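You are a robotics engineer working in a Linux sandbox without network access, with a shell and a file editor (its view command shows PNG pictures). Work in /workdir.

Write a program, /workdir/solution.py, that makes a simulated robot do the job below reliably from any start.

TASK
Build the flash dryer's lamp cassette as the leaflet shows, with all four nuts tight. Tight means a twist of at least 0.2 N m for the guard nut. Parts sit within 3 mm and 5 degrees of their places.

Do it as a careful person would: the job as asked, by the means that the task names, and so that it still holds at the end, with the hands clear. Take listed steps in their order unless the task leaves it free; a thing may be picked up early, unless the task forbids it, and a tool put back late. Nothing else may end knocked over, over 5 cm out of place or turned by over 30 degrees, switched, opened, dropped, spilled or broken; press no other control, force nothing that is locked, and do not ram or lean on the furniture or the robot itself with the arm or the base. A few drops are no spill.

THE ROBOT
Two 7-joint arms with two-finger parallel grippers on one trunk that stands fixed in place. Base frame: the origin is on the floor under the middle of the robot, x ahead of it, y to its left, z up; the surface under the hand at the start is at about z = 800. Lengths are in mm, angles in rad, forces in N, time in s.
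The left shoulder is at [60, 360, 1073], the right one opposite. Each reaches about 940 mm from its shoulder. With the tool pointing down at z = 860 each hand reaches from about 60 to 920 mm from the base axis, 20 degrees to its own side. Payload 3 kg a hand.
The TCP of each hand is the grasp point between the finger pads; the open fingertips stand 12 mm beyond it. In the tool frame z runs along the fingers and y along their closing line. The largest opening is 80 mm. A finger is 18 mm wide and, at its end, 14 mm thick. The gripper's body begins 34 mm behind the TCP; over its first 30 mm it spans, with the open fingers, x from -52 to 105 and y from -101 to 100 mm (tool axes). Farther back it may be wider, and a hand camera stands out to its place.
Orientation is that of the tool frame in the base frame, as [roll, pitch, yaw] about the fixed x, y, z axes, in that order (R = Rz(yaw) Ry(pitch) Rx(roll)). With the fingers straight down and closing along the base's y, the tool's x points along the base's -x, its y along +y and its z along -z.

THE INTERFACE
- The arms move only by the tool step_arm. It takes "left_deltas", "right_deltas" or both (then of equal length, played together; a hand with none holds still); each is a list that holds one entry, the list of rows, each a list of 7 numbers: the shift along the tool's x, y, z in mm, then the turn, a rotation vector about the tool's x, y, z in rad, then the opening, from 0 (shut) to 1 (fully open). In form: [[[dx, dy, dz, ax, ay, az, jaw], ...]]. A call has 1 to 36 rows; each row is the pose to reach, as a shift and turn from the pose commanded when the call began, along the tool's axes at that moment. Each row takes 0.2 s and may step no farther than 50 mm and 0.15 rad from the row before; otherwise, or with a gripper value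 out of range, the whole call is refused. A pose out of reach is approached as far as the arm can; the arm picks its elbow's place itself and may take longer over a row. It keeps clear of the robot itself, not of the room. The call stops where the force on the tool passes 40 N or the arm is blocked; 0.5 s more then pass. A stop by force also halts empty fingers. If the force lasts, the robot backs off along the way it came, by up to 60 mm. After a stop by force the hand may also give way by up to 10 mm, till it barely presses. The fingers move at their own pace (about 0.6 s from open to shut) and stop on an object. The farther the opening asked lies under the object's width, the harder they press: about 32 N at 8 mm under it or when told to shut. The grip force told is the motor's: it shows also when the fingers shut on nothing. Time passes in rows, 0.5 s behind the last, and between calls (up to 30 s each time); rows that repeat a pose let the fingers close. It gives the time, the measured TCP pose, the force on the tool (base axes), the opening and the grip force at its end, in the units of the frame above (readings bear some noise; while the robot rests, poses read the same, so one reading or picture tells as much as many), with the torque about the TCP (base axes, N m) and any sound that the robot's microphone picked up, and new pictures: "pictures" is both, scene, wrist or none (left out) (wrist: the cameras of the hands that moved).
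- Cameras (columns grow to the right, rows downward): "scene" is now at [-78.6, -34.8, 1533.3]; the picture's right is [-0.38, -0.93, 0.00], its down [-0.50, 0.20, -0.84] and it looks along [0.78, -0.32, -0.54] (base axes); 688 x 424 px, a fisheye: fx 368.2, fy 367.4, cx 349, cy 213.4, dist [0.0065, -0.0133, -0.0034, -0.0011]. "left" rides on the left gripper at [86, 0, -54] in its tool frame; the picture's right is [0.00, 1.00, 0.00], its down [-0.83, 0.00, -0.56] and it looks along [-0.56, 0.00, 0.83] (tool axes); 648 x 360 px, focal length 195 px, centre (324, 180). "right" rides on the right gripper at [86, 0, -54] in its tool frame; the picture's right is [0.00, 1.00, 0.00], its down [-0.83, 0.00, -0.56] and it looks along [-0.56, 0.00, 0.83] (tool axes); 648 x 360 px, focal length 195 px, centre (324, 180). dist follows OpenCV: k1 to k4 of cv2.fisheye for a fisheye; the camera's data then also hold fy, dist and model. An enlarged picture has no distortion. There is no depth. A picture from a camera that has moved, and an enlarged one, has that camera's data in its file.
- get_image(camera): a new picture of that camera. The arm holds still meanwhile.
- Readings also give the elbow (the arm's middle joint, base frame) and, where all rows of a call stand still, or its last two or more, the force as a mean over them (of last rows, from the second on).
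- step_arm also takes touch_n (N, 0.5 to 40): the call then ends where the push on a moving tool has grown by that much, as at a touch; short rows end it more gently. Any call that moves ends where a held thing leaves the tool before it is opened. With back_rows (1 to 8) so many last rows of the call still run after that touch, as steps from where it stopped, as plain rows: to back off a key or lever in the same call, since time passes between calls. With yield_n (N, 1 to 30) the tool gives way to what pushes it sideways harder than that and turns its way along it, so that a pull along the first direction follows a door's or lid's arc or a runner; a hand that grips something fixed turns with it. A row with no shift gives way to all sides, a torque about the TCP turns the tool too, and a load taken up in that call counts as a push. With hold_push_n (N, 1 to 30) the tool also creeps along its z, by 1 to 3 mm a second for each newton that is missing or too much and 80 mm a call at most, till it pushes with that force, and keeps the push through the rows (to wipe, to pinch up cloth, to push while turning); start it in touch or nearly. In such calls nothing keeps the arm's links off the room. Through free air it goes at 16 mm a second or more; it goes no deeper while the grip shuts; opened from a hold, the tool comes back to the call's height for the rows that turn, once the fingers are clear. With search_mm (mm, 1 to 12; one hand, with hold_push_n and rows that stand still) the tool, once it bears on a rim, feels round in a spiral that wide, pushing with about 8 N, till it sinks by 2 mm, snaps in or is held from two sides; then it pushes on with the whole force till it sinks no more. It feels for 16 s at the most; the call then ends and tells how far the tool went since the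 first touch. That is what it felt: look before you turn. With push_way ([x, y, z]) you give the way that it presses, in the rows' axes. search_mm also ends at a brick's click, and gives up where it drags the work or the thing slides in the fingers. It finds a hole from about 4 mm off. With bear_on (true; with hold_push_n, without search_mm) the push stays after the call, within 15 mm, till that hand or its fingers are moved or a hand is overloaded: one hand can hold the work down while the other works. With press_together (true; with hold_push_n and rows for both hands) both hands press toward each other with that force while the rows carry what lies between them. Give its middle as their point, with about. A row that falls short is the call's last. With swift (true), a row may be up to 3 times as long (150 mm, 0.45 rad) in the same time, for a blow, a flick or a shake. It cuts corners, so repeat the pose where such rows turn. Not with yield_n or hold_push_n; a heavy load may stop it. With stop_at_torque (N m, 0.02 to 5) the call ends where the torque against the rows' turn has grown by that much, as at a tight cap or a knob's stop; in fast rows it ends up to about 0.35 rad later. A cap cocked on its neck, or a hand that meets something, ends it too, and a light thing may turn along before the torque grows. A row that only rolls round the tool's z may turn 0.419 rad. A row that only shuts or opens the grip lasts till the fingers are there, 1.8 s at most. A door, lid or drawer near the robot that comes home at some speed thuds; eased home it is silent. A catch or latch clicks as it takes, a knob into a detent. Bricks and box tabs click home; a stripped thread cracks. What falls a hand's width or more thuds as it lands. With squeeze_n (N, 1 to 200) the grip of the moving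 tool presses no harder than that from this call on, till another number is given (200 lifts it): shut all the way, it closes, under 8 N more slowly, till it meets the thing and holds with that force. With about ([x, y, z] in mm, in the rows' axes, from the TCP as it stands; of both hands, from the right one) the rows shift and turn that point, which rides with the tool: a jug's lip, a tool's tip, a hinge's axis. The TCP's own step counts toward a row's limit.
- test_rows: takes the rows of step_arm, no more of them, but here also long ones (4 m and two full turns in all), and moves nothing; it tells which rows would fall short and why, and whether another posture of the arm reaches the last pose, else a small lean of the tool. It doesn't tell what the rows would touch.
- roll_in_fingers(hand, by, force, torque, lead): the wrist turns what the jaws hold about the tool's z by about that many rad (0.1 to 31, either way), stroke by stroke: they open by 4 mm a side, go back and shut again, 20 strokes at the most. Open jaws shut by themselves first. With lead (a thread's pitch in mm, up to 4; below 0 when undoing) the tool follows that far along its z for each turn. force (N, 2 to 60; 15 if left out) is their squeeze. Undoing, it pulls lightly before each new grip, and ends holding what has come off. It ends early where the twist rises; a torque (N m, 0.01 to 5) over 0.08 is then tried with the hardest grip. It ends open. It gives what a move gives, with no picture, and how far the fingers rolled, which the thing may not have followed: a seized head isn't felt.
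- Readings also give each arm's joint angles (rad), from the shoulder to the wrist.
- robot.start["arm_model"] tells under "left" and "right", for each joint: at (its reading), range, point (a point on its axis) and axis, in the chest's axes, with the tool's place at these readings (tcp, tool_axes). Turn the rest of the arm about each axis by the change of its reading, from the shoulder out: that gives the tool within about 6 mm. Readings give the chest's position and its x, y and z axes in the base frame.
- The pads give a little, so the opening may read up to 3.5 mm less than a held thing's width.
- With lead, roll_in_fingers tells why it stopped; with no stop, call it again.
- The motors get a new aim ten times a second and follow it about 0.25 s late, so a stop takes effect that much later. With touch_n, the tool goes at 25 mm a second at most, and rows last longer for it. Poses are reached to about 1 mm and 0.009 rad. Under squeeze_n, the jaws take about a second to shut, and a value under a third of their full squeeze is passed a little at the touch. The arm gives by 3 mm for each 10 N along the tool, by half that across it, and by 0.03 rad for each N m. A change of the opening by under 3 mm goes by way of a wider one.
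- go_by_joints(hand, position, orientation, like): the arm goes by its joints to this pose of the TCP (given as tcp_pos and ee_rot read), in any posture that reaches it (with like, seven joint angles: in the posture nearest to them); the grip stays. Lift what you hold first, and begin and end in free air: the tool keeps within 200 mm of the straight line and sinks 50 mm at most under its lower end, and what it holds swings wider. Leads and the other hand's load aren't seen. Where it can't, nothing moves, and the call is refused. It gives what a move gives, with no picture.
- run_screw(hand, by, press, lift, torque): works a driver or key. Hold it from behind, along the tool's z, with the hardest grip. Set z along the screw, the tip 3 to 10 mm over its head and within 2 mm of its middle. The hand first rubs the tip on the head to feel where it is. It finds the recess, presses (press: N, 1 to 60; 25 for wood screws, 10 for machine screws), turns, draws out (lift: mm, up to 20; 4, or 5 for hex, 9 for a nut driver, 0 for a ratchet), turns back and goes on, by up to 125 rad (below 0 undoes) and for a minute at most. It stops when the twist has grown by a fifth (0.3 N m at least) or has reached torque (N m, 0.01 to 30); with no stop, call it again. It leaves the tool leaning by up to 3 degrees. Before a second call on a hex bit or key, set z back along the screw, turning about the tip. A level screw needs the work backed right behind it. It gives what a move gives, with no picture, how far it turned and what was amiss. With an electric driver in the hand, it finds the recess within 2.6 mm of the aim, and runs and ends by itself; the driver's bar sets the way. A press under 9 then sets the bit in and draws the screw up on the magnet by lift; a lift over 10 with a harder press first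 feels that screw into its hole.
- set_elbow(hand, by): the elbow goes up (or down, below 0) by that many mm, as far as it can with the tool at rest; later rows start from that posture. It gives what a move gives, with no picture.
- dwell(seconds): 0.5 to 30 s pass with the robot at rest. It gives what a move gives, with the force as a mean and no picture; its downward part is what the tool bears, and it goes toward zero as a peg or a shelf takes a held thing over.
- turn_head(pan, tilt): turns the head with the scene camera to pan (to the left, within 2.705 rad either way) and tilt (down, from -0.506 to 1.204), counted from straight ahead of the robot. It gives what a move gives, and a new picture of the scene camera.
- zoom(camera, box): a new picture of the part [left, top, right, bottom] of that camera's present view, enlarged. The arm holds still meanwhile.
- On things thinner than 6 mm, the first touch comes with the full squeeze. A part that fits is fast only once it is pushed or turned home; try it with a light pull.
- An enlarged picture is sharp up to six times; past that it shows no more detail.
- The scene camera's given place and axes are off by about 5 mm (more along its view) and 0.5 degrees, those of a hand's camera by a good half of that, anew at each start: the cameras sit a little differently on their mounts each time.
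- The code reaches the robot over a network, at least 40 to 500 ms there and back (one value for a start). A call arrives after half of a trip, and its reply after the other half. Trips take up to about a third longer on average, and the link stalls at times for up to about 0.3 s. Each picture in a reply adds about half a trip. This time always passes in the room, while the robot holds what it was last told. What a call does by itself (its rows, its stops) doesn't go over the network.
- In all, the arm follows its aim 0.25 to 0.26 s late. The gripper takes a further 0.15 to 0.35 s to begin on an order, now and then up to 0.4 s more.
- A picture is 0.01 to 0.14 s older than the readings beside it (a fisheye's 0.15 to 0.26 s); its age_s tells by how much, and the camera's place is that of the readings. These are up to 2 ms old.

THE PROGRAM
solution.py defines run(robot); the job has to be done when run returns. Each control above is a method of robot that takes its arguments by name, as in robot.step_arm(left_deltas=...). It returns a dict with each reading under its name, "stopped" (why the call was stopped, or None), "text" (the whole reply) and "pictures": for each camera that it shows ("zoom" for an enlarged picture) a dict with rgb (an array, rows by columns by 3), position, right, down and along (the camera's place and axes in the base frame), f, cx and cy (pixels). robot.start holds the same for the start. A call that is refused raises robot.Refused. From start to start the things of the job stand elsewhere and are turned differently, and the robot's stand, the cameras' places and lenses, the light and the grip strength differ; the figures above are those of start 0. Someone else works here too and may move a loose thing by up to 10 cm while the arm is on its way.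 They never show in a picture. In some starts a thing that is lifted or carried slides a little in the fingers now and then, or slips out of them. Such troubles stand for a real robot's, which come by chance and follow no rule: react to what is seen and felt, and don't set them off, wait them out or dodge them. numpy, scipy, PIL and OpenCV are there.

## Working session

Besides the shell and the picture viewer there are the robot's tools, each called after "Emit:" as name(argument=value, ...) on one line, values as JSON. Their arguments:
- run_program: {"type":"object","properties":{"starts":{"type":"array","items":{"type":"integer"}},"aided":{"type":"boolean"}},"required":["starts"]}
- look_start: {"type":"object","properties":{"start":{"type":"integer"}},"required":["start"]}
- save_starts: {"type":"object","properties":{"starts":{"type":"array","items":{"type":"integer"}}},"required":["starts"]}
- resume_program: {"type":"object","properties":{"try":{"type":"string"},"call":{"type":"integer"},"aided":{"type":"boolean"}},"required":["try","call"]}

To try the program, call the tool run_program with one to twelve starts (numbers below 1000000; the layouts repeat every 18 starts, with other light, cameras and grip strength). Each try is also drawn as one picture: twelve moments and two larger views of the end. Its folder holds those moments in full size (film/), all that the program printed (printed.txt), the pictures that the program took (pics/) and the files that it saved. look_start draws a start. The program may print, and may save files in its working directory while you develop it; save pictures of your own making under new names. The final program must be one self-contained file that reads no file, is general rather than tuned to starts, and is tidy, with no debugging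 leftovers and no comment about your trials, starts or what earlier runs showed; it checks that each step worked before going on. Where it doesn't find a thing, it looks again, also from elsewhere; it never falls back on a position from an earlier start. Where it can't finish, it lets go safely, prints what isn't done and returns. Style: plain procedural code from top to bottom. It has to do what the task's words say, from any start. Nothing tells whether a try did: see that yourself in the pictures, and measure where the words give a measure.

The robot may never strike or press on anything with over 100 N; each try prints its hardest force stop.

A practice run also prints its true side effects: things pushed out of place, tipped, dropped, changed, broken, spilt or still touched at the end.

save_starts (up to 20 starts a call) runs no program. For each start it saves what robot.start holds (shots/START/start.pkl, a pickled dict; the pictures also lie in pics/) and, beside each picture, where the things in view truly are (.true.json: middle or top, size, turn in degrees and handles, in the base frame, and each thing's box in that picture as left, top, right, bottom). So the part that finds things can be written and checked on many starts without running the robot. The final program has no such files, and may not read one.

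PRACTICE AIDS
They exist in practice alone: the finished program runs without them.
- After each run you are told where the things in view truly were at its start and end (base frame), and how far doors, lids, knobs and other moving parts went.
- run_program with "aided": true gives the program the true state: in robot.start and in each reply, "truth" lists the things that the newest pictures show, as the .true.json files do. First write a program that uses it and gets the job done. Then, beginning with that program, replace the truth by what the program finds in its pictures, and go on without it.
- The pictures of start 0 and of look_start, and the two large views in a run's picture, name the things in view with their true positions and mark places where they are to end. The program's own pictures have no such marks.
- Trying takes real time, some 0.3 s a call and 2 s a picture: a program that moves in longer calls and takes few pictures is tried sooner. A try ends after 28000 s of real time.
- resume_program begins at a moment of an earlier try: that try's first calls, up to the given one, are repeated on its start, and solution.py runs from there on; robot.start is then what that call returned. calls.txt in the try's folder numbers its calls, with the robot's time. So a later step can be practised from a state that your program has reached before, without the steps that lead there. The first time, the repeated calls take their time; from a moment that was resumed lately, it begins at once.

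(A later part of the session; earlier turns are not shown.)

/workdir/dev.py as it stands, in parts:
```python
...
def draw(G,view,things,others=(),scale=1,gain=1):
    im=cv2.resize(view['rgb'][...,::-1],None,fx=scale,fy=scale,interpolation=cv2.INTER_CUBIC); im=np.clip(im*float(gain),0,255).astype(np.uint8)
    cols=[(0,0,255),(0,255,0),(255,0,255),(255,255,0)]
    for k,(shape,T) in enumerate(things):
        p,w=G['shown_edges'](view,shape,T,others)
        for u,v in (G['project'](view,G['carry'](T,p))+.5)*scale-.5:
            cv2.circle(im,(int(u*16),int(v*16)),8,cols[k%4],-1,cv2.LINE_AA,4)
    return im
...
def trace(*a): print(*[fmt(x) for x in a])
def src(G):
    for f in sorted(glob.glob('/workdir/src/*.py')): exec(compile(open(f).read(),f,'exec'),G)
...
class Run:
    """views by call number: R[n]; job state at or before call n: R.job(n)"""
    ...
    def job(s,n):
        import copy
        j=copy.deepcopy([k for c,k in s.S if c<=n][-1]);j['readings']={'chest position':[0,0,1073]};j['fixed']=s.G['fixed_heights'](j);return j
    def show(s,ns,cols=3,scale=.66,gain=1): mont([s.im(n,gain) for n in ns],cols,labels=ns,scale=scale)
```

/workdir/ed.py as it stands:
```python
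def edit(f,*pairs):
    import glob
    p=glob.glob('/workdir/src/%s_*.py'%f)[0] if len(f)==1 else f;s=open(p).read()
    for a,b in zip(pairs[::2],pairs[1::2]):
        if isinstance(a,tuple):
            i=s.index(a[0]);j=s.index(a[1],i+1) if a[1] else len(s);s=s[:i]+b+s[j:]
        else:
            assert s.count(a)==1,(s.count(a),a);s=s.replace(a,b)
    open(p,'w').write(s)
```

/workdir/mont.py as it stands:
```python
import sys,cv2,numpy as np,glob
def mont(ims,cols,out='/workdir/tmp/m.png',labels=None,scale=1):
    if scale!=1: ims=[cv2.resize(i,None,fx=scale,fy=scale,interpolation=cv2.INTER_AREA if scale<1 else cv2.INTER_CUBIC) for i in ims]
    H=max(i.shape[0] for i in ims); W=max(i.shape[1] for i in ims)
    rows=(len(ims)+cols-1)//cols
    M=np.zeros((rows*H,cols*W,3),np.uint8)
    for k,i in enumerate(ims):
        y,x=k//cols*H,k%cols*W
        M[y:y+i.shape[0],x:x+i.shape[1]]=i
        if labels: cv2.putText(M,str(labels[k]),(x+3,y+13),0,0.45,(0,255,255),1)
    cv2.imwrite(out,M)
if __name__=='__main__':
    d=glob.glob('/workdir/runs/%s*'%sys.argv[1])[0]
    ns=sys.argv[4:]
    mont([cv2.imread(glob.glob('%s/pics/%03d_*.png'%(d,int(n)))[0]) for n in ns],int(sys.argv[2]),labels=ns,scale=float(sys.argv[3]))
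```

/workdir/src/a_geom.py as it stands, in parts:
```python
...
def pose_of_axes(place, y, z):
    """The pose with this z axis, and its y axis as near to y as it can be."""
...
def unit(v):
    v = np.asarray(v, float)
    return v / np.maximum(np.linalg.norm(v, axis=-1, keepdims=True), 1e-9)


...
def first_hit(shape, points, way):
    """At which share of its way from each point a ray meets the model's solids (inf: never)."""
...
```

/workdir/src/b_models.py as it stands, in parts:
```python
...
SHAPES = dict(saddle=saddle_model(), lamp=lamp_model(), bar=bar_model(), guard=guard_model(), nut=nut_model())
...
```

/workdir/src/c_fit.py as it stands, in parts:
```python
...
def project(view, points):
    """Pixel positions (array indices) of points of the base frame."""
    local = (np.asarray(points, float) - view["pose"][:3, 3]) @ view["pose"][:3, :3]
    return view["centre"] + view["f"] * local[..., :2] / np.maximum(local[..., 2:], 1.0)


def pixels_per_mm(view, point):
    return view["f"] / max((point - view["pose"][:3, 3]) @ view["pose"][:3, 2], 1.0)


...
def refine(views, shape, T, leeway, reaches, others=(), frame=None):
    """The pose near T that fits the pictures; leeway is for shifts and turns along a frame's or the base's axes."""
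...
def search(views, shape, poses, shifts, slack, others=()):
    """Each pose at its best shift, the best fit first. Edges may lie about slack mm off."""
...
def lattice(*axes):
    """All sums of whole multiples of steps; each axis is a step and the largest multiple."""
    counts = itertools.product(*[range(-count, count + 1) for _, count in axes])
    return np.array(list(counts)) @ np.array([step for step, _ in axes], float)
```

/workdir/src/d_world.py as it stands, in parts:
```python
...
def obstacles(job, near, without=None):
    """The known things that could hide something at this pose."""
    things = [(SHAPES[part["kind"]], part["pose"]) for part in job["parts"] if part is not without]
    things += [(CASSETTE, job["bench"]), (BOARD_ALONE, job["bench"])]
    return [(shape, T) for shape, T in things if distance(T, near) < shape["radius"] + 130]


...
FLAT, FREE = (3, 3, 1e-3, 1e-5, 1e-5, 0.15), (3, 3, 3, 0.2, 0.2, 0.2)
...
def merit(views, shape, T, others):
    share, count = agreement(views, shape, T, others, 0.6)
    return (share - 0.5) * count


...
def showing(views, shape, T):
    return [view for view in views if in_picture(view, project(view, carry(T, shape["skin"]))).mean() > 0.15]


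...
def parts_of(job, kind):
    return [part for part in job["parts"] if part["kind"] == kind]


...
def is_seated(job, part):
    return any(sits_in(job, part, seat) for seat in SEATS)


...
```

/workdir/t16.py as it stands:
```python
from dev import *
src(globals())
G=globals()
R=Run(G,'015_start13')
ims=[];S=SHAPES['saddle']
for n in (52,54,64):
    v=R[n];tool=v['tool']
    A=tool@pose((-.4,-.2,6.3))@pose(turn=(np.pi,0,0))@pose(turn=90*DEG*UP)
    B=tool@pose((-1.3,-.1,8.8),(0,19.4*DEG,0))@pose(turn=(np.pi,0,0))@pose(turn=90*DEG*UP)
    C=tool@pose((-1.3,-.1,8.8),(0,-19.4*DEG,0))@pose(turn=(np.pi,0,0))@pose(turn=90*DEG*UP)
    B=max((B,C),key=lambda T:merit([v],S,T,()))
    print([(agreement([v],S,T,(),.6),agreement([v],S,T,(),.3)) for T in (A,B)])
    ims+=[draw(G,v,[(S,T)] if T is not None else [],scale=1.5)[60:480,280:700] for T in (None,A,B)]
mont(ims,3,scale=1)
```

View /workdir/tmp/m.png

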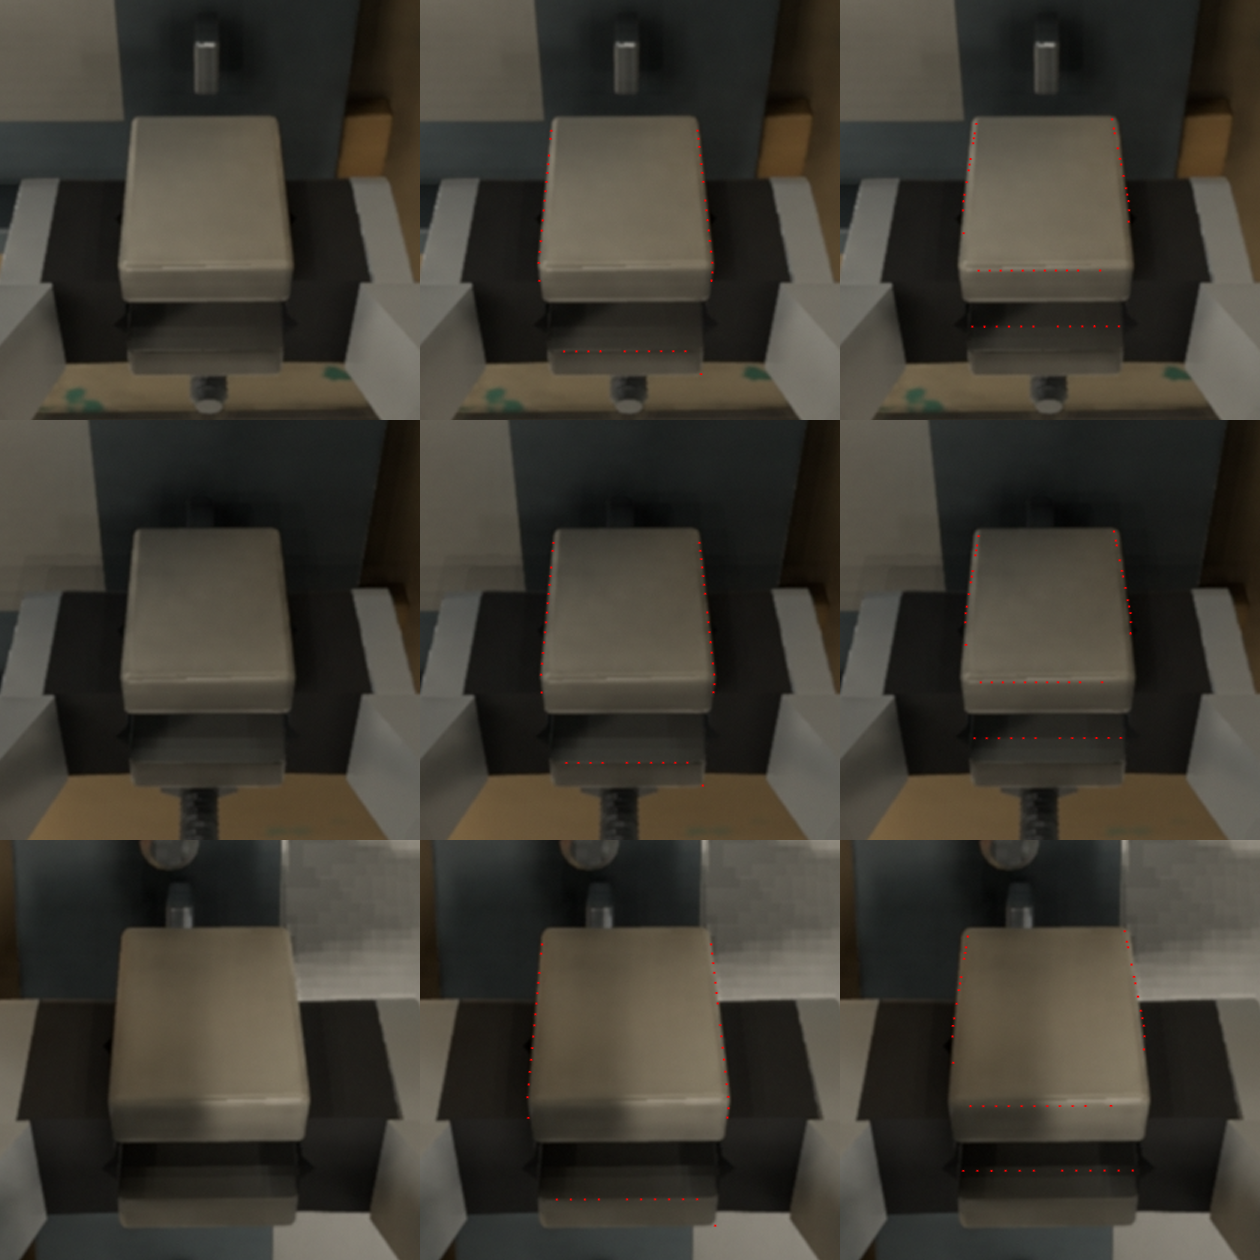

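```bash
cd /workdir && python3 - <<'E'
from ed import edit
edit('c','first_hit(shape, points, eye - points)','first_hit(shape, points + unit(eye - points), eye - points)')
E
python3 t15.py | cut -c1-120; python3 t16.py; awk '/STATE 11 open/{f=1} f' runs/015_start3/log.txt | grep -v 'travel\|there? saddle\|rests' | awk '/STATE 7 open/{f=1} f' | cut -c1-170 | head -130
```

```text
014_start0 ('saddle', 'left') 30 [-0.15 -0.06 -0.31  0.4  -0.1   0.17 -0.  ] [0.33 0.04 0.2  0.52 0.13 0.34 0.  ]
014_start0 ('saddle', 'right') 4 [ 0.16 -0.06 -0.05  0.28 -0.06  0.67 -0.  ] [0.05 0.08 0.18 0.32 0.09 0.54 0.  ]
014_start0 ('lamp', 'left') 18 [-0.06 -0.02  0.6  -0.26 -0.32  0.    0.  ] [0.46 0.07 0.41 0.54 0.48 0.   0.  ]
014_start3 ('saddle', 'left') 14 [-0.32 -0.04 -0.24  0.31 -0.06  0.22 -0.  ] [0.33 0.05 0.18 0.39 0.1  0.34 0.  ]
014_start3 ('saddle', 'right') 26 [-0.11 -0.02 -0.32  0.46 -0.09  0.19 -0.  ] [1.18 0.2  0.47 1.41 0.2  6.53 0.  ]
014_start3 ('lamp', 'left') 13 [-0.59 -0.08 -0.1   0.48  0.03  0.    0.  ] [1.02 0.27 0.21 0.42 0.49 0.   0.  ]
014_start13 ('saddle', 'left') 27 [ 0.02 -0.02 -0.23  0.5  -0.09  0.2  -0.  ] [0.28 0.15 0.3  2.09 0.15 2.   0.  ]
014_start13 ('lamp', 'left') 30 [-0.23 -0.04  0.67  0.18 -0.6   0.    0.  ] [0.55 0.09 0.46 0.9  0.82 0.   0.  ]
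[((np.float32(0.95454544), 88), (np.float32(0.71254027), 88)), ((np.float32(0.73579484), 65), (np.float32(0.6603518), 65))]
[((np.float32(0.9414742), 88), (np.float32(0.8164742), 88)), ((np.float32(0.77277654), 65), (np.float32(0.6422404), 65))]
[((np.float32(0.9585216), 88), (np.float32(0.77272725), 88)), ((np.float32(0.7678567), 65), (np.float32(0.73037755), 65))]
386 777 STATE 7 open; real 924 cpu 40
394 784    there? guard <733.5 -350.6 822.2 y22.7 t0.0> 0.83 1650 0.65
394 784    there? bar <547.1 178.7 825.2 y90.0 t0.0> 0.83 312 0.82
394 784    there? bar <547.6 -339.5 825.2 y90.1 t0.0> 0.94 333 0.84
394 784    there? nut <524.4 -95.0 820.6 y0.1 t2.4> 0.88 115 1.00
394 784    there? nut <501.5 -194.0 808.7 y-0.0 t3.1> 0.93 80 1.00
394 784    there? nut <503.8 -281.4 810.9 y-76.8 t19.8> 0.82 152 1.00
394 784    there? nut <606.5 -524.7 808.6 y0.1 t2.4> 0.82 84 0.98
394 784    there? lamp <733.6 -81.5 838.0 y-90.0 t5.0> 0.85 342 0.94
394 784    there? lamp <695.4 -81.8 838.0 y-89.8 t0.0> 0.81 340 0.94
394 784    there? lamp <656.5 -81.9 838.0 y-90.1 t0.0> 0.84 339 0.94
394 784    there? lamp <619.1 -81.5 838.0 y-89.9 t0.0> 0.86 340 0.94
394 784 STATE 7 open; real 937 cpu 41
394 784 PLAN left bar <546.9 178.7 825.2 y90.0 t0.0> <546.9 178.7 833.7 y90.0 t180.0> 32.00 True 0.53
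396 792   refit bar <546.9 178.7 825.2 y90.0 t0.0> -> <547.3 179.0 824.8 y90.1 t0.6>
396 792    there? bar <547.3 179.0 824.8 y90.1 t0.6> 0.93 164 0.40
398 795   refit bar <547.0 179.2 825.2 y90.0 t0.0> -> <547.4 179.4 824.6 y90.1 t0.4>
398 795    there? bar <547.4 179.4 824.6 y90.1 t0.4> 0.97 140 0.60
398 795  replan (<547.4 179.5 833.7 y90.1 t180.0> <-0.0 0.0 8.5 y180.0 t180.0> 32.00 True 0.03)
400 799   at part (0.64 0.65 -0.41) (-0.80 0.60 0.00)
402 801   holding 17.60 32.80 (-0.50 0.50 -0.50)
402 801  put True <675.3 7.4 849.3 y0.1 t0.0> 0.03
405 806   grip <-0.6 0.0 8.2 y180.0 t180.0> -> <-0.5 -0.1 10.5 y179.6 t179.2> <-0.5 -0.1 10.1 y179.6 t179.5>
405 806    there? bar <675.8 6.1 892.0 y0.2 t1.0> 0.95 175 0.95
405 806   bench (0.81 0.11 0.00) 1.38 (0.66 613)
408 808   grip <-0.5 -0.1 10.5 y179.6 t179.2> -> <-0.7 -0.2 11.2 y179.7 t178.4> <-0.8 -0.2 10.5 y179.7 t179.0>
408 808    there? bar <676.1 7.4 877.8 y0.2 t0.7> 0.95 183 0.96
408 808   bench (-0.13 0.43 0.00) 1.52 (0.89 452)
410 812   short (-0.02 0.23 -1.38) (0.80 -0.20 1.20)
410 812   short (-0.02 0.23 -1.38) (0.80 -0.20 1.20)
413 816   refit bar <676.0 7.9 849.3 y0.1 t0.0> -> <675.7 7.3 847.9 y-0.2 t0.4>
413 816    there? bar <675.7 7.3 847.9 y-0.2 t0.4> 0.86 129 0.98
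413 816 STATE 6 open; real 964 cpu 42
413 816 PLAN right bar <547.8 -339.5 825.2 y90.0 t0.0> <547.8 -339.5 833.7 y-90.0 t180.0> 32.00 True 0.51
416 827   refit bar <547.8 -339.5 825.2 y90.0 t0.0> -> <547.0 -339.8 826.1 y89.8 t0.9>
416 827    there? bar <547.0 -339.8 826.1 y89.8 t0.9> 0.87 160 0.92
418 830   refit bar <547.3 -339.9 825.2 y89.7 t0.0> -> <546.9 -340.1 824.1 y89.9 t0.1>
418 830    there? bar <546.9 -340.1 824.1 y89.9 t0.1> 0.98 142 0.94
418 830  replan (<546.9 -340.6 833.7 y-90.1 t180.0> <-0.0 0.0 8.5 y180.0 t180.0> 32.00 True 0.01)
420 833   at part (0.10 -0.98 -0.91) (-0.90 -0.30 1.40)
422 836   holding 17.40 32.70 (-0.40 0.20 -0.80)
422 836  put True <676.2 -168.1 849.3 y0.1 t0.0> 0.01
425 841   grip <-1.0 0.0 7.8 y180.0 t180.0> -> <-1.5 -0.0 9.9 y180.0 t179.8> <-1.5 0.0 9.6 y180.0 t179.9>
425 841    there? bar <679.1 -169.0 891.6 y0.1 t0.2> 0.97 179 0.92
425 841   bench (-0.03 -0.95 -0.00) 0.42 (0.67 563)
428 843   grip <-1.5 -0.0 9.9 y180.0 t179.8> -> <-1.6 0.0 9.8 y180.0 t179.9> <-1.6 0.0 9.9 y180.0 t179.8>
428 843    there? bar <675.5 -168.2 879.0 y0.1 t0.2> 0.96 178 0.95
428 843   bench (-0.02 0.08 -0.00) 0.29 (0.73 541)
430 847   short (0.46 0.31 -1.12) (-2.60 -0.40 -1.00)
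430 847   short (0.46 0.31 -1.12) (-2.60 -0.40 -1.00)
433 850   refit bar <676.1 -169.0 849.3 y0.0 t0.0> -> <676.4 -168.9 846.7 y0.1 t0.6>
433 850    there? bar <676.4 -168.9 846.7 y0.1 t0.6> 0.84 138 0.97
433 850 STATE 5 open; real 991 cpu 43
441 855    there? guard <733.5 -350.6 822.2 y22.7 t0.0> 0.84 1649 0.65
441 855    there? nut <524.4 -95.0 820.6 y0.1 t2.4> 0.89 115 1.00
441 855    there? nut <501.5 -194.0 808.7 y-0.0 t3.1> 0.93 80 1.00
441 855    there? nut <503.8 -281.4 810.9 y-76.8 t19.8> 0.82 152 1.00
441 855    there? nut <606.5 -524.7 808.6 y0.1 t2.4> 0.82 84 0.98
441 855    there? bar <675.9 7.5 849.3 y-0.3 t0.0> 0.87 304 0.99
441 855    there? bar <676.8 -168.6 849.3 y0.4 t0.0> 0.83 492 0.93
441 855 STATE 5 open; real 1002 cpu 44
441 855 PLAN right guard <733.5 -350.5 822.2 y22.7 t0.0> <733.5 -350.5 828.2 y-67.3 t180.0> 26.00 True 0.51
443 864   refit guard <733.5 -350.5 822.2 y22.7 t0.0> -> <734.2 -350.9 821.4 y22.5 t0.3>
443 864    there? guard <734.2 -350.9 821.4 y22.5 t0.3> 0.74 506 0.95
445 867   refit guard <733.6 -350.8 822.2 y22.7 t0.0> -> <733.9 -351.1 821.2 y22.5 t0.1>
445 867    there? guard <733.9 -351.1 821.2 y22.5 t0.1> 0.72 408 0.92
445 867  replan (<734.1 -351.3 828.2 y-67.6 t180.0> <0.0 0.0 6.0 y90.0 t180.0> 26.00 True 0.01)
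447 870   at part (0.36 -1.56 -0.31) (-0.20 0.10 0.40)
449 873   holding 11.80 32.90 (-0.70 0.30 -2.60)
449 873  put True <676.0 -81.0 864.3 y-180.0 t0.0> 0.00
452 877   grip <-1.5 0.0 6.0 y90.0 t180.0> -> <-1.7 0.2 9.8 y89.9 t179.9> <-1.6 0.0 6.5 y90.2 t179.8>
452 877    there? guard <675.3 -82.1 896.4 y-180.0 t0.3> 0.72 563 0.90
452 877   bench (-0.39 0.28 0.00) -0.16 (0.73 689)
455 879   grip <-1.7 0.2 9.8 y89.9 t179.9> -> <-1.7 -0.1 9.5 y89.9 t179.6> <-1.7 -0.1 9.5 y89.9 t179.6>
455 879    there? guard <676.5 -79.6 882.9 y-180.0 t0.1> 0.72 559 0.91
455 879   bench (0.18 -0.21 0.00) -0.09 (0.57 761)
457 883   short (0.10 0.68 -1.75) (0.00 0.50 -2.50)
457 883   short (0.10 0.68 -1.75) (0.00 0.50 -2.50)
460 886   refit guard <675.8 -80.9 864.3 y180.0 t0.0> -> <675.7 -80.0 863.7 y180.0 t0.0>
460 886    there? guard <675.7 -80.0 863.7 y180.0 t0.0> 0.66 375 0.97
460 886 STATE 4 open; real 1024 cpu 46
468 891    there? nut <524.4 -95.0 820.6 y0.1 t2.4> 0.90 115 1.00
468 891    there? nut <501.5 -194.0 808.7 y-0.0 t3.1> 0.94 80 1.00
468 891    there? nut <503.8 -281.4 810.9 y-76.8 t19.8> 0.82 152 1.00
468 891    there? nut <606.5 -524.7 808.6 y0.1 t2.4> 0.82 84 0.98
468 891    there? guard <675.6 -80.3 864.3 y-179.9 t0.0> 0.74 1502 0.96
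468 891 STATE 4 open; real 1034 cpu 47
468 891 PLAN left nut <524.7 -94.9 820.6 y0.1 t2.4> <524.4 -94.9 827.1 y150.0 t177.6> 40.00 True 0.61
470 901   refit nut <524.7 -94.9 820.6 y0.1 t2.4> -> <524.3 -94.2 820.9 y-0.1 t1.9>
470 901    there? nut <524.3 -94.2 820.9 y-0.1 t1.9> 0.97 73 1.00
472 904   refit nut <524.4 -94.5 820.2 y-0.2 t0.0> -> <524.6 -94.5 819.2 y-0.1 t0.8>
472 904    there? nut <524.6 -94.5 819.2 y-0.1 t0.8> 0.96 77 0.99
472 904  replan (<523.7 -94.0 826.7 y150.0 t175.0> <0.2 0.0 6.5 y180.0 t175.0> 40.00 True 0.13)
474 909   at part (-0.88 -0.42 -0.60) (-0.50 0.60 0.30)
476 911   holding 26.10 33.10 (0.60 -0.10 -0.50)
476 911  put True <763.8 7.1 870.2 y10.0 t0.0> 0.08
478 915   grip <-0.3 0.0 6.0 y180.0 t175.0> -> <-0.9 -0.1 6.7 y-180.0 t174.9> <-0.9 -0.1 6.7 y-180.0 t174.9>
478 915    there? nut <765.4 7.0 897.7 y9.7 t0.3> 0.92 68 1.00
478 915   bench (-0.11 0.16 -0.00) 0.00 (0.54 11)
480 917   grip <-0.9 -0.1 6.7 y-180.0 t174.9> -> <-0.9 -0.2 6.7 y-180.0 t175.0> <-0.9 -0.2 6.7 y-180.0 t175.0>
480 917    there? nut <763.2 6.8 881.1 y10.1 t0.3> 0.96 67 0.99
480 917   bench (-0.30 0.37 -0.00) 0.23 (0.76 42)
482 920     ! step_arm touch 2 
483 920   grip <-0.9 -0.2 6.7 y-180.0 t175.0> -> <1.7 -0.1 5.0 y-180.0 t173.6> <0.7 -0.2 5.1 y-180.0 t176.7>
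483 920    there? nut <760.9 7.3 877.6 y9.7 t1.3> 0.92 70 0.99
483 920   bench (0.43 0.26 0.00) 0.25 (0.76 42)
483 920   nut off (-2.98 -0.41 -0.17) (0.80 -0.20 -0.90)
485 922     ! step_arm touch 1 
486 922   grip <1.7 -0.1 5.0 y-180.0 t173.6> -> <1.7 0.0 5.1 y-180.0 t172.7> <1.7 0.0 5.1 y-180.0 t172.7>
486 922    there? nut <761.8 7.4 877.6 y10.1 t1.3> 0.91 69 1.00
486 922   bench (0.56 0.24 0.00) 0.28 (0.80 47)
486 922   nut off (-2.82 -0.72 0.03) (-0.60 0.20 0.40)
488 925     ! step_arm touch 1 
489 925   grip <1.7 0.0 5.1 y-180.0 t172.7> -> <1.9 -0.0 5.0 y-180.0 t172.0> <1.9 -0.0 5.0 y-180.0 t172.0>
489 925    there? nut <761.6 7.4 877.6 y10.0 t1.2> 0.93 71 1.00
489 925   bench (0.03 0.06 0.00) 0.32 (0.67 64)
489 925   nut off (-2.91 -0.85 0.07) (-1.10 0.40 -1.00)
491 928     ! step_arm touch 1 
492 928   grip <1.9 -0.0 5.0 y-180.0 t172.0> -> <2.1 -0.0 4.9 y-180.0 t171.2> <2.1 -0.0 4.9 y-180.0 t171.2>
492 928    there? nut <761.5 7.3 877.6 y9.8 t1.3> 0.89 69 0.99
492 928   bench (-0.01 -0.08 0.00) 0.30 (0.62 71)
492 928   nut off (-3.05 -0.76 0.14) (-0.50 1.30 0.30)
495 935     ! step_arm touch 1 
495 935   pull True (-0.10 0.00 0.00) (-1.00 1.20 -1.40)
498 938   refit nut <764.4 8.1 877.6 y10.0 t0.0> -> <763.7 7.9 875.9 y10.1 t0.8>
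498 938    there? nut <763.7 7.9 875.9 y10.1 t0.8> 1.00 80 0.98
498 938 STATE 3 open; real 1091 cpu 48
498 938 PLAN left nut <502.0 -194.0 808.7 y-0.0 t3.1> <501.7 -194.1 815.2 y180.0 t176.9> 40.00 True 0.09
500 944   refit nut <502.0 -194.0 808.7 y-0.0 t3.1> -> <500.8 -193.7 809.7 y0.0 t3.5>
500 944    there? nut <500.8 -193.7 809.7 y0.0 t3.5> 0.70 72 1.00
```

```bash
cd /workdir && awk '/STATE 3 open/{f=1} f' runs/015_start3/log.txt | grep -v 'travel\|there? saddle\|bench' | cut -c1-150 | head -120
```

```text
498 938 STATE 3 open; real 1091 cpu 48
498 938 PLAN left nut <502.0 -194.0 808.7 y-0.0 t3.1> <501.7 -194.1 815.2 y180.0 t176.9> 40.00 True 0.09
500 944   refit nut <502.0 -194.0 808.7 y-0.0 t3.1> -> <500.8 -193.7 809.7 y0.0 t3.5>
500 944   rests <501.6 -194.2 808.2 y0.1 t0.0>
500 944    there? nut <500.8 -193.7 809.7 y0.0 t3.5> 0.70 72 1.00
502 946   refit nut <501.6 -194.2 808.2 y0.1 t0.0> -> <500.2 -194.3 809.0 y0.3 t2.1>
502 946   rests <500.8 -194.5 808.2 y0.3 t0.0>
502 946    there? nut <500.2 -194.3 809.0 y0.3 t2.1> 0.97 75 1.00
502 946  replan (<500.8 -194.5 814.7 y-179.7 t180.0> <-0.0 0.0 6.5 y180.0 t180.0> 40.00 True 0.09)
504 951   at part (-1.15 0.25 -0.21) (0.60 0.50 -0.20)
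506 954   holding 25.50 33.00 (-0.40 0.20 -1.00)
506 954  put True <588.5 -167.9 870.2 y-30.0 t0.0> 0.00
508 957   grip <-0.9 0.0 6.6 y180.0 t180.0> -> <-1.5 -0.1 6.9 y-180.0 t179.8> <-1.5 -0.1 6.9 y-180.0 t179.8>
508 957    there? nut <588.4 -168.2 897.2 y-29.7 t0.1> 0.94 65 0.98
510 959   grip <-1.5 -0.1 6.9 y-180.0 t179.8> -> <-1.7 -0.2 7.1 y-180.0 t179.9> <-1.7 -0.2 7.1 y-180.0 t179.9>
510 959    there? nut <588.8 -168.8 882.0 y-30.2 t0.2> 0.94 65 1.00
512 962     ! step_arm touch 2 
513 962   grip <-1.7 -0.2 7.1 y-180.0 t179.9> -> <0.3 -0.2 5.9 y-180.0 t178.8> <0.3 -0.2 5.9 y-180.0 t178.8>
513 962    there? nut <586.6 -167.5 877.6 y-30.2 t1.0> 0.96 64 1.00
513 962   nut off (-1.51 0.99 -0.46) (0.10 -0.50 0.00)
515 965     ! step_arm touch 1 
516 965   grip <0.3 -0.2 5.9 y-180.0 t178.8> -> <1.1 -0.1 5.9 y-180.0 t177.7> <1.1 -0.1 5.9 y-180.0 t177.7>
516 965    there? nut <586.4 -167.3 877.6 y-29.9 t1.4> 0.92 61 1.00
516 965   nut off (-1.63 0.88 -0.25) (-4.80 1.90 -0.90)
518 968     ! step_arm touch 1 
519 968   grip <1.1 -0.1 5.9 y-180.0 t177.7> -> <1.4 -0.1 5.8 y-180.0 t176.2> <1.4 -0.1 5.8 y-180.0 t176.2>
519 968    there? nut <586.2 -167.9 877.6 y-29.9 t1.5> 0.95 61 1.00
519 968   nut off (-1.52 1.15 -0.21) (-0.30 -0.90 -1.40)
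521 970     ! step_arm touch 1 
522 970   grip <1.4 -0.1 5.8 y-180.0 t176.2> -> <1.6 -0.1 5.8 y-180.0 t175.2> <1.6 -0.1 5.8 y-180.0 t175.2>
522 970    there? nut <586.1 -167.6 877.6 y-30.3 t1.3> 0.91 60 1.00
522 970   nut off (-1.48 1.05 -0.20) (-4.30 1.40 -1.90)
525 977     ! step_arm touch 1 
525 977   pull True (0.00 0.10 0.00) (-0.60 -0.40 -1.10)
528 980   refit nut <587.8 -168.7 877.6 y-29.9 t0.0> -> <588.3 -168.6 876.3 y-30.0 t0.8>
528 980    there? nut <588.3 -168.6 876.3 y-30.0 t0.8> 0.98 79 1.00
528 980 STATE 2 open; real 1146 cpu 50
528 980 PLAN right nut <606.6 -524.5 808.6 y0.1 t2.4> <606.4 -524.5 815.1 y-149.9 t177.6> 40.00 True 0.51
531 991   refit nut <606.6 -524.5 808.6 y0.1 t2.4> -> <607.5 -525.7 807.4 y0.0 t2.9>
531 991   rests <606.4 -525.7 808.2 y-0.0 t0.0>
531 991    there? nut <607.5 -525.7 807.4 y0.0 t2.9> 0.66 75 1.00
533 994   refit nut <606.4 -525.7 808.2 y-0.0 t0.0> -> <605.8 -526.5 808.3 y0.0 t1.3>
533 994   rests <605.8 -526.5 808.2 y-0.0 t0.0>
533 994    there? nut <605.8 -526.5 808.3 y0.0 t1.3> 0.98 75 1.00
533 994  replan (<605.8 -526.5 814.7 y-150.0 t180.0> <-0.0 0.0 6.5 y180.0 t180.0> 40.00 True 0.01)
535 998   at part (-0.02 0.09 -0.51) (0.50 0.80 0.10)
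537 1001   holding 25.80 33.50 (0.70 -0.80 -1.60)
537 1001  put True <763.8 -168.5 870.2 y120.1 t0.0> 0.00
539 1006   grip <-0.1 0.0 5.9 y180.0 t180.0> -> <-1.9 0.0 7.3 y-180.0 t179.8> <-0.7 0.0 6.6 y-180.0 t179.3>
539 1006    there? nut <765.6 -167.7 895.6 y119.9 t0.3> 0.88 66 0.99
541 1008   grip <-1.9 0.0 7.3 y-180.0 t179.8> -> <-1.5 -0.1 7.0 y-180.0 t179.7> <-1.5 -0.1 7.0 y-180.0 t179.7>
541 1008    there? nut <762.7 -167.7 882.5 y120.4 t0.3> 0.94 66 0.99
543 1011     ! step_arm touch 2 
544 1011   grip <-1.5 -0.1 7.0 y-180.0 t179.7> -> <-0.1 0.2 5.1 y180.0 t178.1> <-0.1 0.2 5.1 y180.0 t178.1>
544 1011    there? nut <764.8 -170.1 877.6 y119.8 t1.8> 0.85 63 0.99
544 1011   nut off (0.98 -2.06 0.02) (-0.10 0.80 -0.10)
546 1014     ! step_arm touch 1 
547 1014   grip <-0.1 0.2 5.1 y180.0 t178.1> -> <-1.3 0.3 5.9 y180.0 t178.6> <-1.3 0.3 5.9 y180.0 t178.6>
547 1014    there? nut <763.3 -168.7 877.6 y120.1 t0.6> 0.96 63 1.00
547 1014   nut off (0.02 -0.98 -0.43) (3.40 -2.30 -1.60)
549 1017     ! step_arm touch 2 
550 1017   grip <-1.3 0.3 5.9 y180.0 t178.6> -> <-1.1 0.2 5.8 y180.0 t177.2> <-1.1 0.2 5.8 y180.0 t177.2>
550 1017    there? nut <763.1 -166.4 877.6 y120.1 t1.3> 0.84 63 0.99
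550 1017   nut off (0.02 2.02 0.22) (-0.20 -0.30 0.90)
552 1019     ! step_arm touch 2 
553 1019   grip <-1.1 0.2 5.8 y180.0 t177.2> -> <2.1 0.2 4.9 y180.0 t175.2> <2.1 0.2 4.9 y180.0 t175.2>
553 1019    there? nut <764.5 -170.9 877.6 y120.1 t2.2> 0.85 63 0.99
553 1019   nut off (1.74 -2.39 0.20) (3.40 0.30 -1.60)
556 1026   pull False (-0.50 0.20 2.80) (-0.20 -0.20 -1.30)
556 1026  put False <604.9 94.4 821.0 y105.0 t4.8> 5.77
558 1031   grip <2.1 0.2 4.9 y180.0 t175.2> -> <0.1 0.0 6.1 y180.0 t175.0> <0.1 0.0 6.1 y180.0 t175.0>
558 1031    there? nut <605.6 95.6 863.1 y105.0 t5.2> 0.91 61 0.99
559 1034   aside (-0.71 2.05 -0.11)
562 1037   refit nut <605.1 93.7 820.2 y105.0 t0.0> -> <604.6 96.2 820.2 y105.0 t2.4>
562 1037   rests <604.6 96.0 820.2 y105.0 t0.0>
562 1037    there? nut <604.6 96.2 820.2 y105.0 t2.4> 0.94 81 0.98
562 1037 STATE 2 open; real 1220 cpu 52
562 1037 PLAN right nut <604.6 96.0 820.2 y105.0 t0.0> <604.6 96.0 826.7 y-85.0 t180.0> 40.00 True 0.00
564 1040   refit nut <604.6 96.0 820.2 y105.0 t0.0> -> <604.4 96.5 819.7 y105.5 t1.4>
564 1040   rests <604.4 96.0 820.2 y105.6 t0.0>
564 1040    there? nut <604.4 96.5 819.7 y105.5 t1.4> 0.93 72 1.00
566 1043   refit nut <604.4 96.0 820.2 y105.6 t0.0> -> <604.4 96.0 820.1 y105.7 t2.1>
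566 1043   rests <604.3 96.0 820.2 y105.7 t0.0>
566 1043    there? nut <604.4 96.0 820.1 y105.7 t2.1> 0.94 79 0.99
566 1043  replan (<604.3 96.0 826.7 y-84.3 t180.0> <-0.0 0.0 6.5 y180.0 t180.0> 40.00 True 0.01)
568 1047   at part (-0.46 0.74 -0.01) (-0.60 0.70 -0.10)
570 1050   holding 25.90 32.40 (0.80 0.30 0.00)
570 1050  put True <763.2 -168.4 870.2 y120.2 t0.0> 0.00
572 1054   grip <0.8 0.0 6.4 y180.0 t180.0> -> <0.1 0.0 6.8 y-180.0 t179.1> <0.1 0.0 6.8 y-180.0 t179.1>
572 1054    there? nut <763.1 -169.0 896.2 y119.6 t0.9> 0.95 66 0.99
574 1056   grip <0.1 0.0 6.8 y-180.0 t179.1> -> <-0.1 0.0 6.9 y-180.0 t179.1> <-0.1 0.0 6.9 y-180.0 t179.1>
574 1056    there? nut <761.7 -167.2 881.5 y120.1 t0.2> 0.94 66 0.99
576 1059     ! step_arm touch 2 
577 1059   grip <-0.1 0.0 6.9 y-180.0 t179.1> -> <2.8 0.0 5.2 y180.0 t176.5> <2.8 0.0 5.2 y180.0 t176.5>
577 1059    there? nut <764.2 -170.6 877.6 y120.1 t2.1> 0.90 66 1.00
577 1059   nut off (1.36 -2.37 0.15) (1.30 0.00 -0.70)
579 1061     ! step_arm touch 1 
580 1061   grip <2.8 0.0 5.2 y180.0 t176.5> -> <3.8 0.2 5.3 y-180.0 t174.8> <3.7 0.2 5.3 y-180.0 t174.8>
580 1061    there? nut <763.9 -170.8 877.7 y120.1 t2.0> 0.81 63 0.99
580 1061   nut off (1.13 -2.57 -0.11) (1.90 0.00 -1.50)
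582 1064     ! step_arm touch 1 
583 1064   grip <3.8 0.2 5.3 y-180.0 t174.8> -> <4.4 0.2 5.0 y-180.0 t172.7> <4.4 0.2 5.0 y-180.0 t172.7>
583 1064    there? nut <764.1 -171.3 877.7 y119.8 t2.3> 0.79 65 1.00
583 1064   nut off (1.33 -2.76 0.11) (0.50 -1.30 -0.10)
585 1067     ! step_arm touch 2 
586 1067   grip <4.4 0.2 5.0 y-180.0 t172.7> -> <4.5 0.2 5.0 y-180.0 t170.6> <4.6 0.2 5.0 y-180.0 t170.6>
586 1067    there? nut <764.3 -171.0 877.7 y119.9 t2.3> 0.77 64 0.99
586 1067   nut off (1.17 -3.11 0.04) (0.20 -0.50 0.00)
589 1074     ! step_arm touch 1 
589 1074   pull True (0.00 0.00 0.00) (-0.60 -1.10 -0.80)
592 1077   refit nut <762.8 -168.2 877.6 y120.0 t0.0> -> <762.8 -168.2 876.0 y120.0 t1.0>
592 1077    there? nut <762.8 -168.2 876.0 y120.0 t1.0> 0.91 78 1.00
592 1077 STATE 1 open; real 1278 cpu 53
592 1077 PLAN right nut <504.6 -281.1 810.9 y-76.8 t19.8> <500.4 -281.5 820.6 y161.2 t155.6> 40.00 True 1.81
594 1081   refit nut <504.6 -281.1 810.9 y-76.8 t19.8> -> <514.2 -285.7 799.9 y-77.2 t22.1>
594 1081    there? nut <514.2 -285.7 799.9 y-77.2 t22.1> 0.50 51 0.98
596 1084   refit nut <514.2 -285.7 799.9 y-77.2 t22.1> -> <512.6 -286.0 801.3 y-78.4 t21.3>
596 1084    there? nut <512.6 -286.0 801.3 y-78.4 t21.3> 0.65 66 1.00
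596 1084  replan None
596 1084 STATE 1 open; real 1284 cpu 54
```

```bash
cd /workdir && python3 - <<'E'
from dev import *
src(globals())
R=Run(globals(),'015_start3')
R.show([594,596,463,572,574,592],2,1)
E
```

```text
(no output)
```

View /workdir/tmp/m.png

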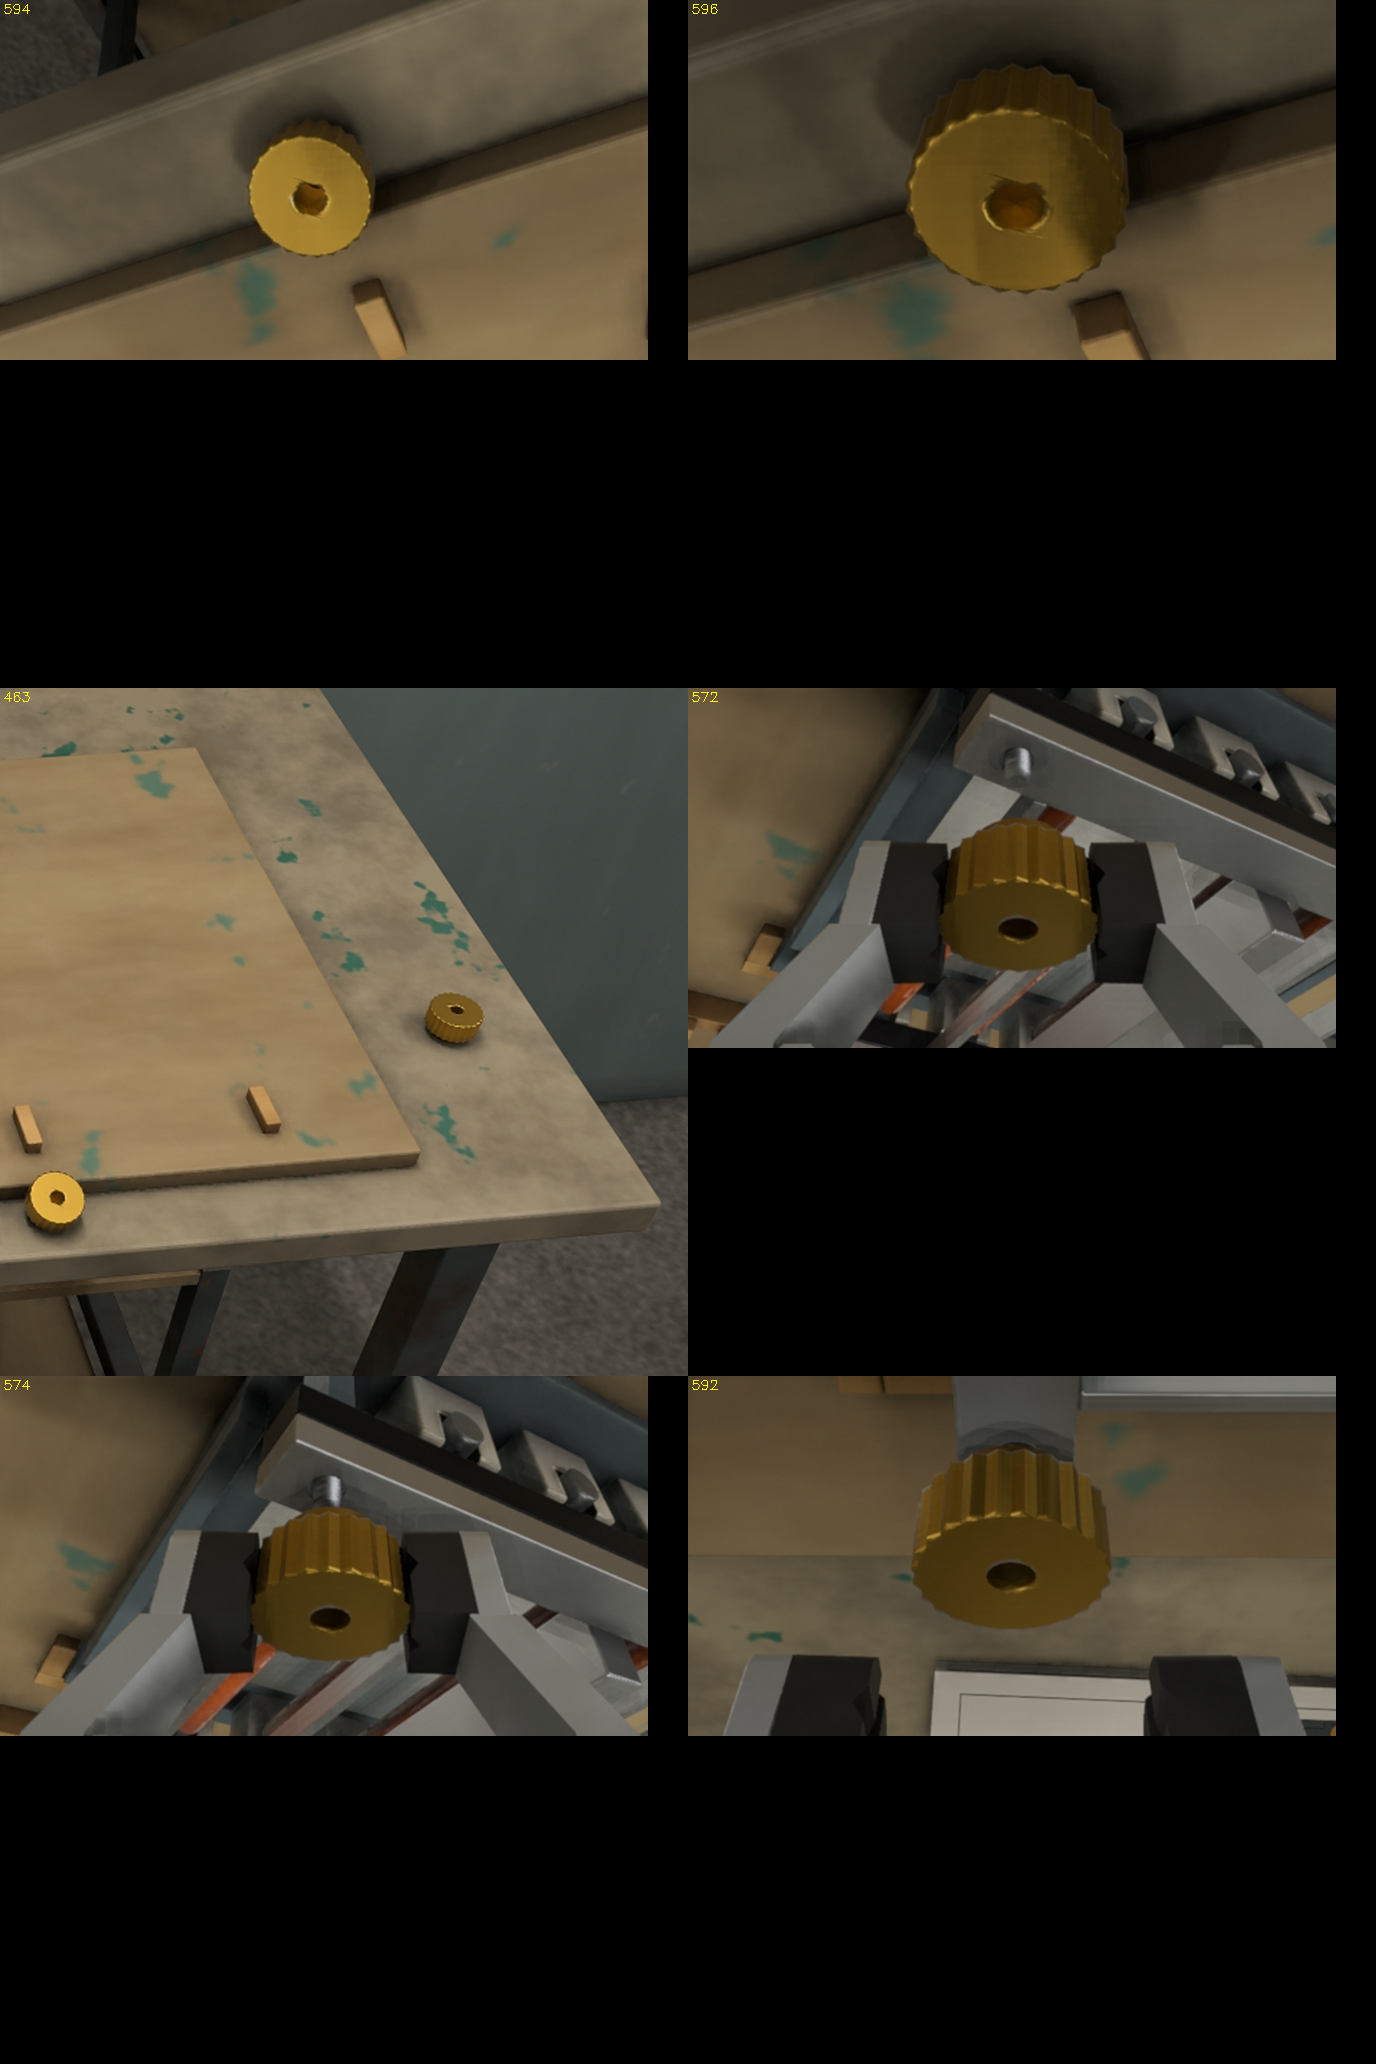

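```bash
cd /workdir && cat > t17.py <<'E'
from dev import *
src(globals())
G=globals()
R=Run(G,'015_start3');job=R.job(592);S=SHAPES['nut']
part=[p for p in parts_of(job,'nut') if not is_seated(job,p)][0];T=part['pose']
views=showing([R[n] for n in range(31,38)],S,T)+[R[594]]
others=obstacles(job,T,part)
sight = pose_of_axes(T[:3, 3], Y, T[:3, 3] - views[0]["pose"][:3, 3])[:3, :3].T
A=search(views,S,[T],lattice(*zip(2*sight,(3,3,12))),2,others)[0];trace(len(views),T,A)
B=refine(views,S,A,FREE,(2.5,1.8,1.2,.8),others);trace(B,merit(views,S,B,others))
C=refine(views,S,T,FREE,(2.5,1.8,1.2,.8),others);trace(C,merit(views,S,C,others))
def crop(v,Ts):
    u=project(v,T[:3,3]);k=int(30*pixels_per_mm(v,T[:3,3]));s=200/k
    im=draw(G,v,[(S,t) for t in Ts],others,scale=s);return cv2.getRectSubPix(im,(400,400),tuple(u*s))
mont([crop(v,[t]) for v in views[-2:] for t in (T,A,C)],3,scale=1)
E
python3 t17.py
```

```text
3 <504.6 -281.1 810.9 y-76.8 t19.8> <510.7 -284.0 803.6 y-76.8 t19.8>
<513.3 -285.6 800.6 y-77.6 t20.4> 32.60
<506.2 -282.3 808.6 y-76.8 t18.9> 42.41
```

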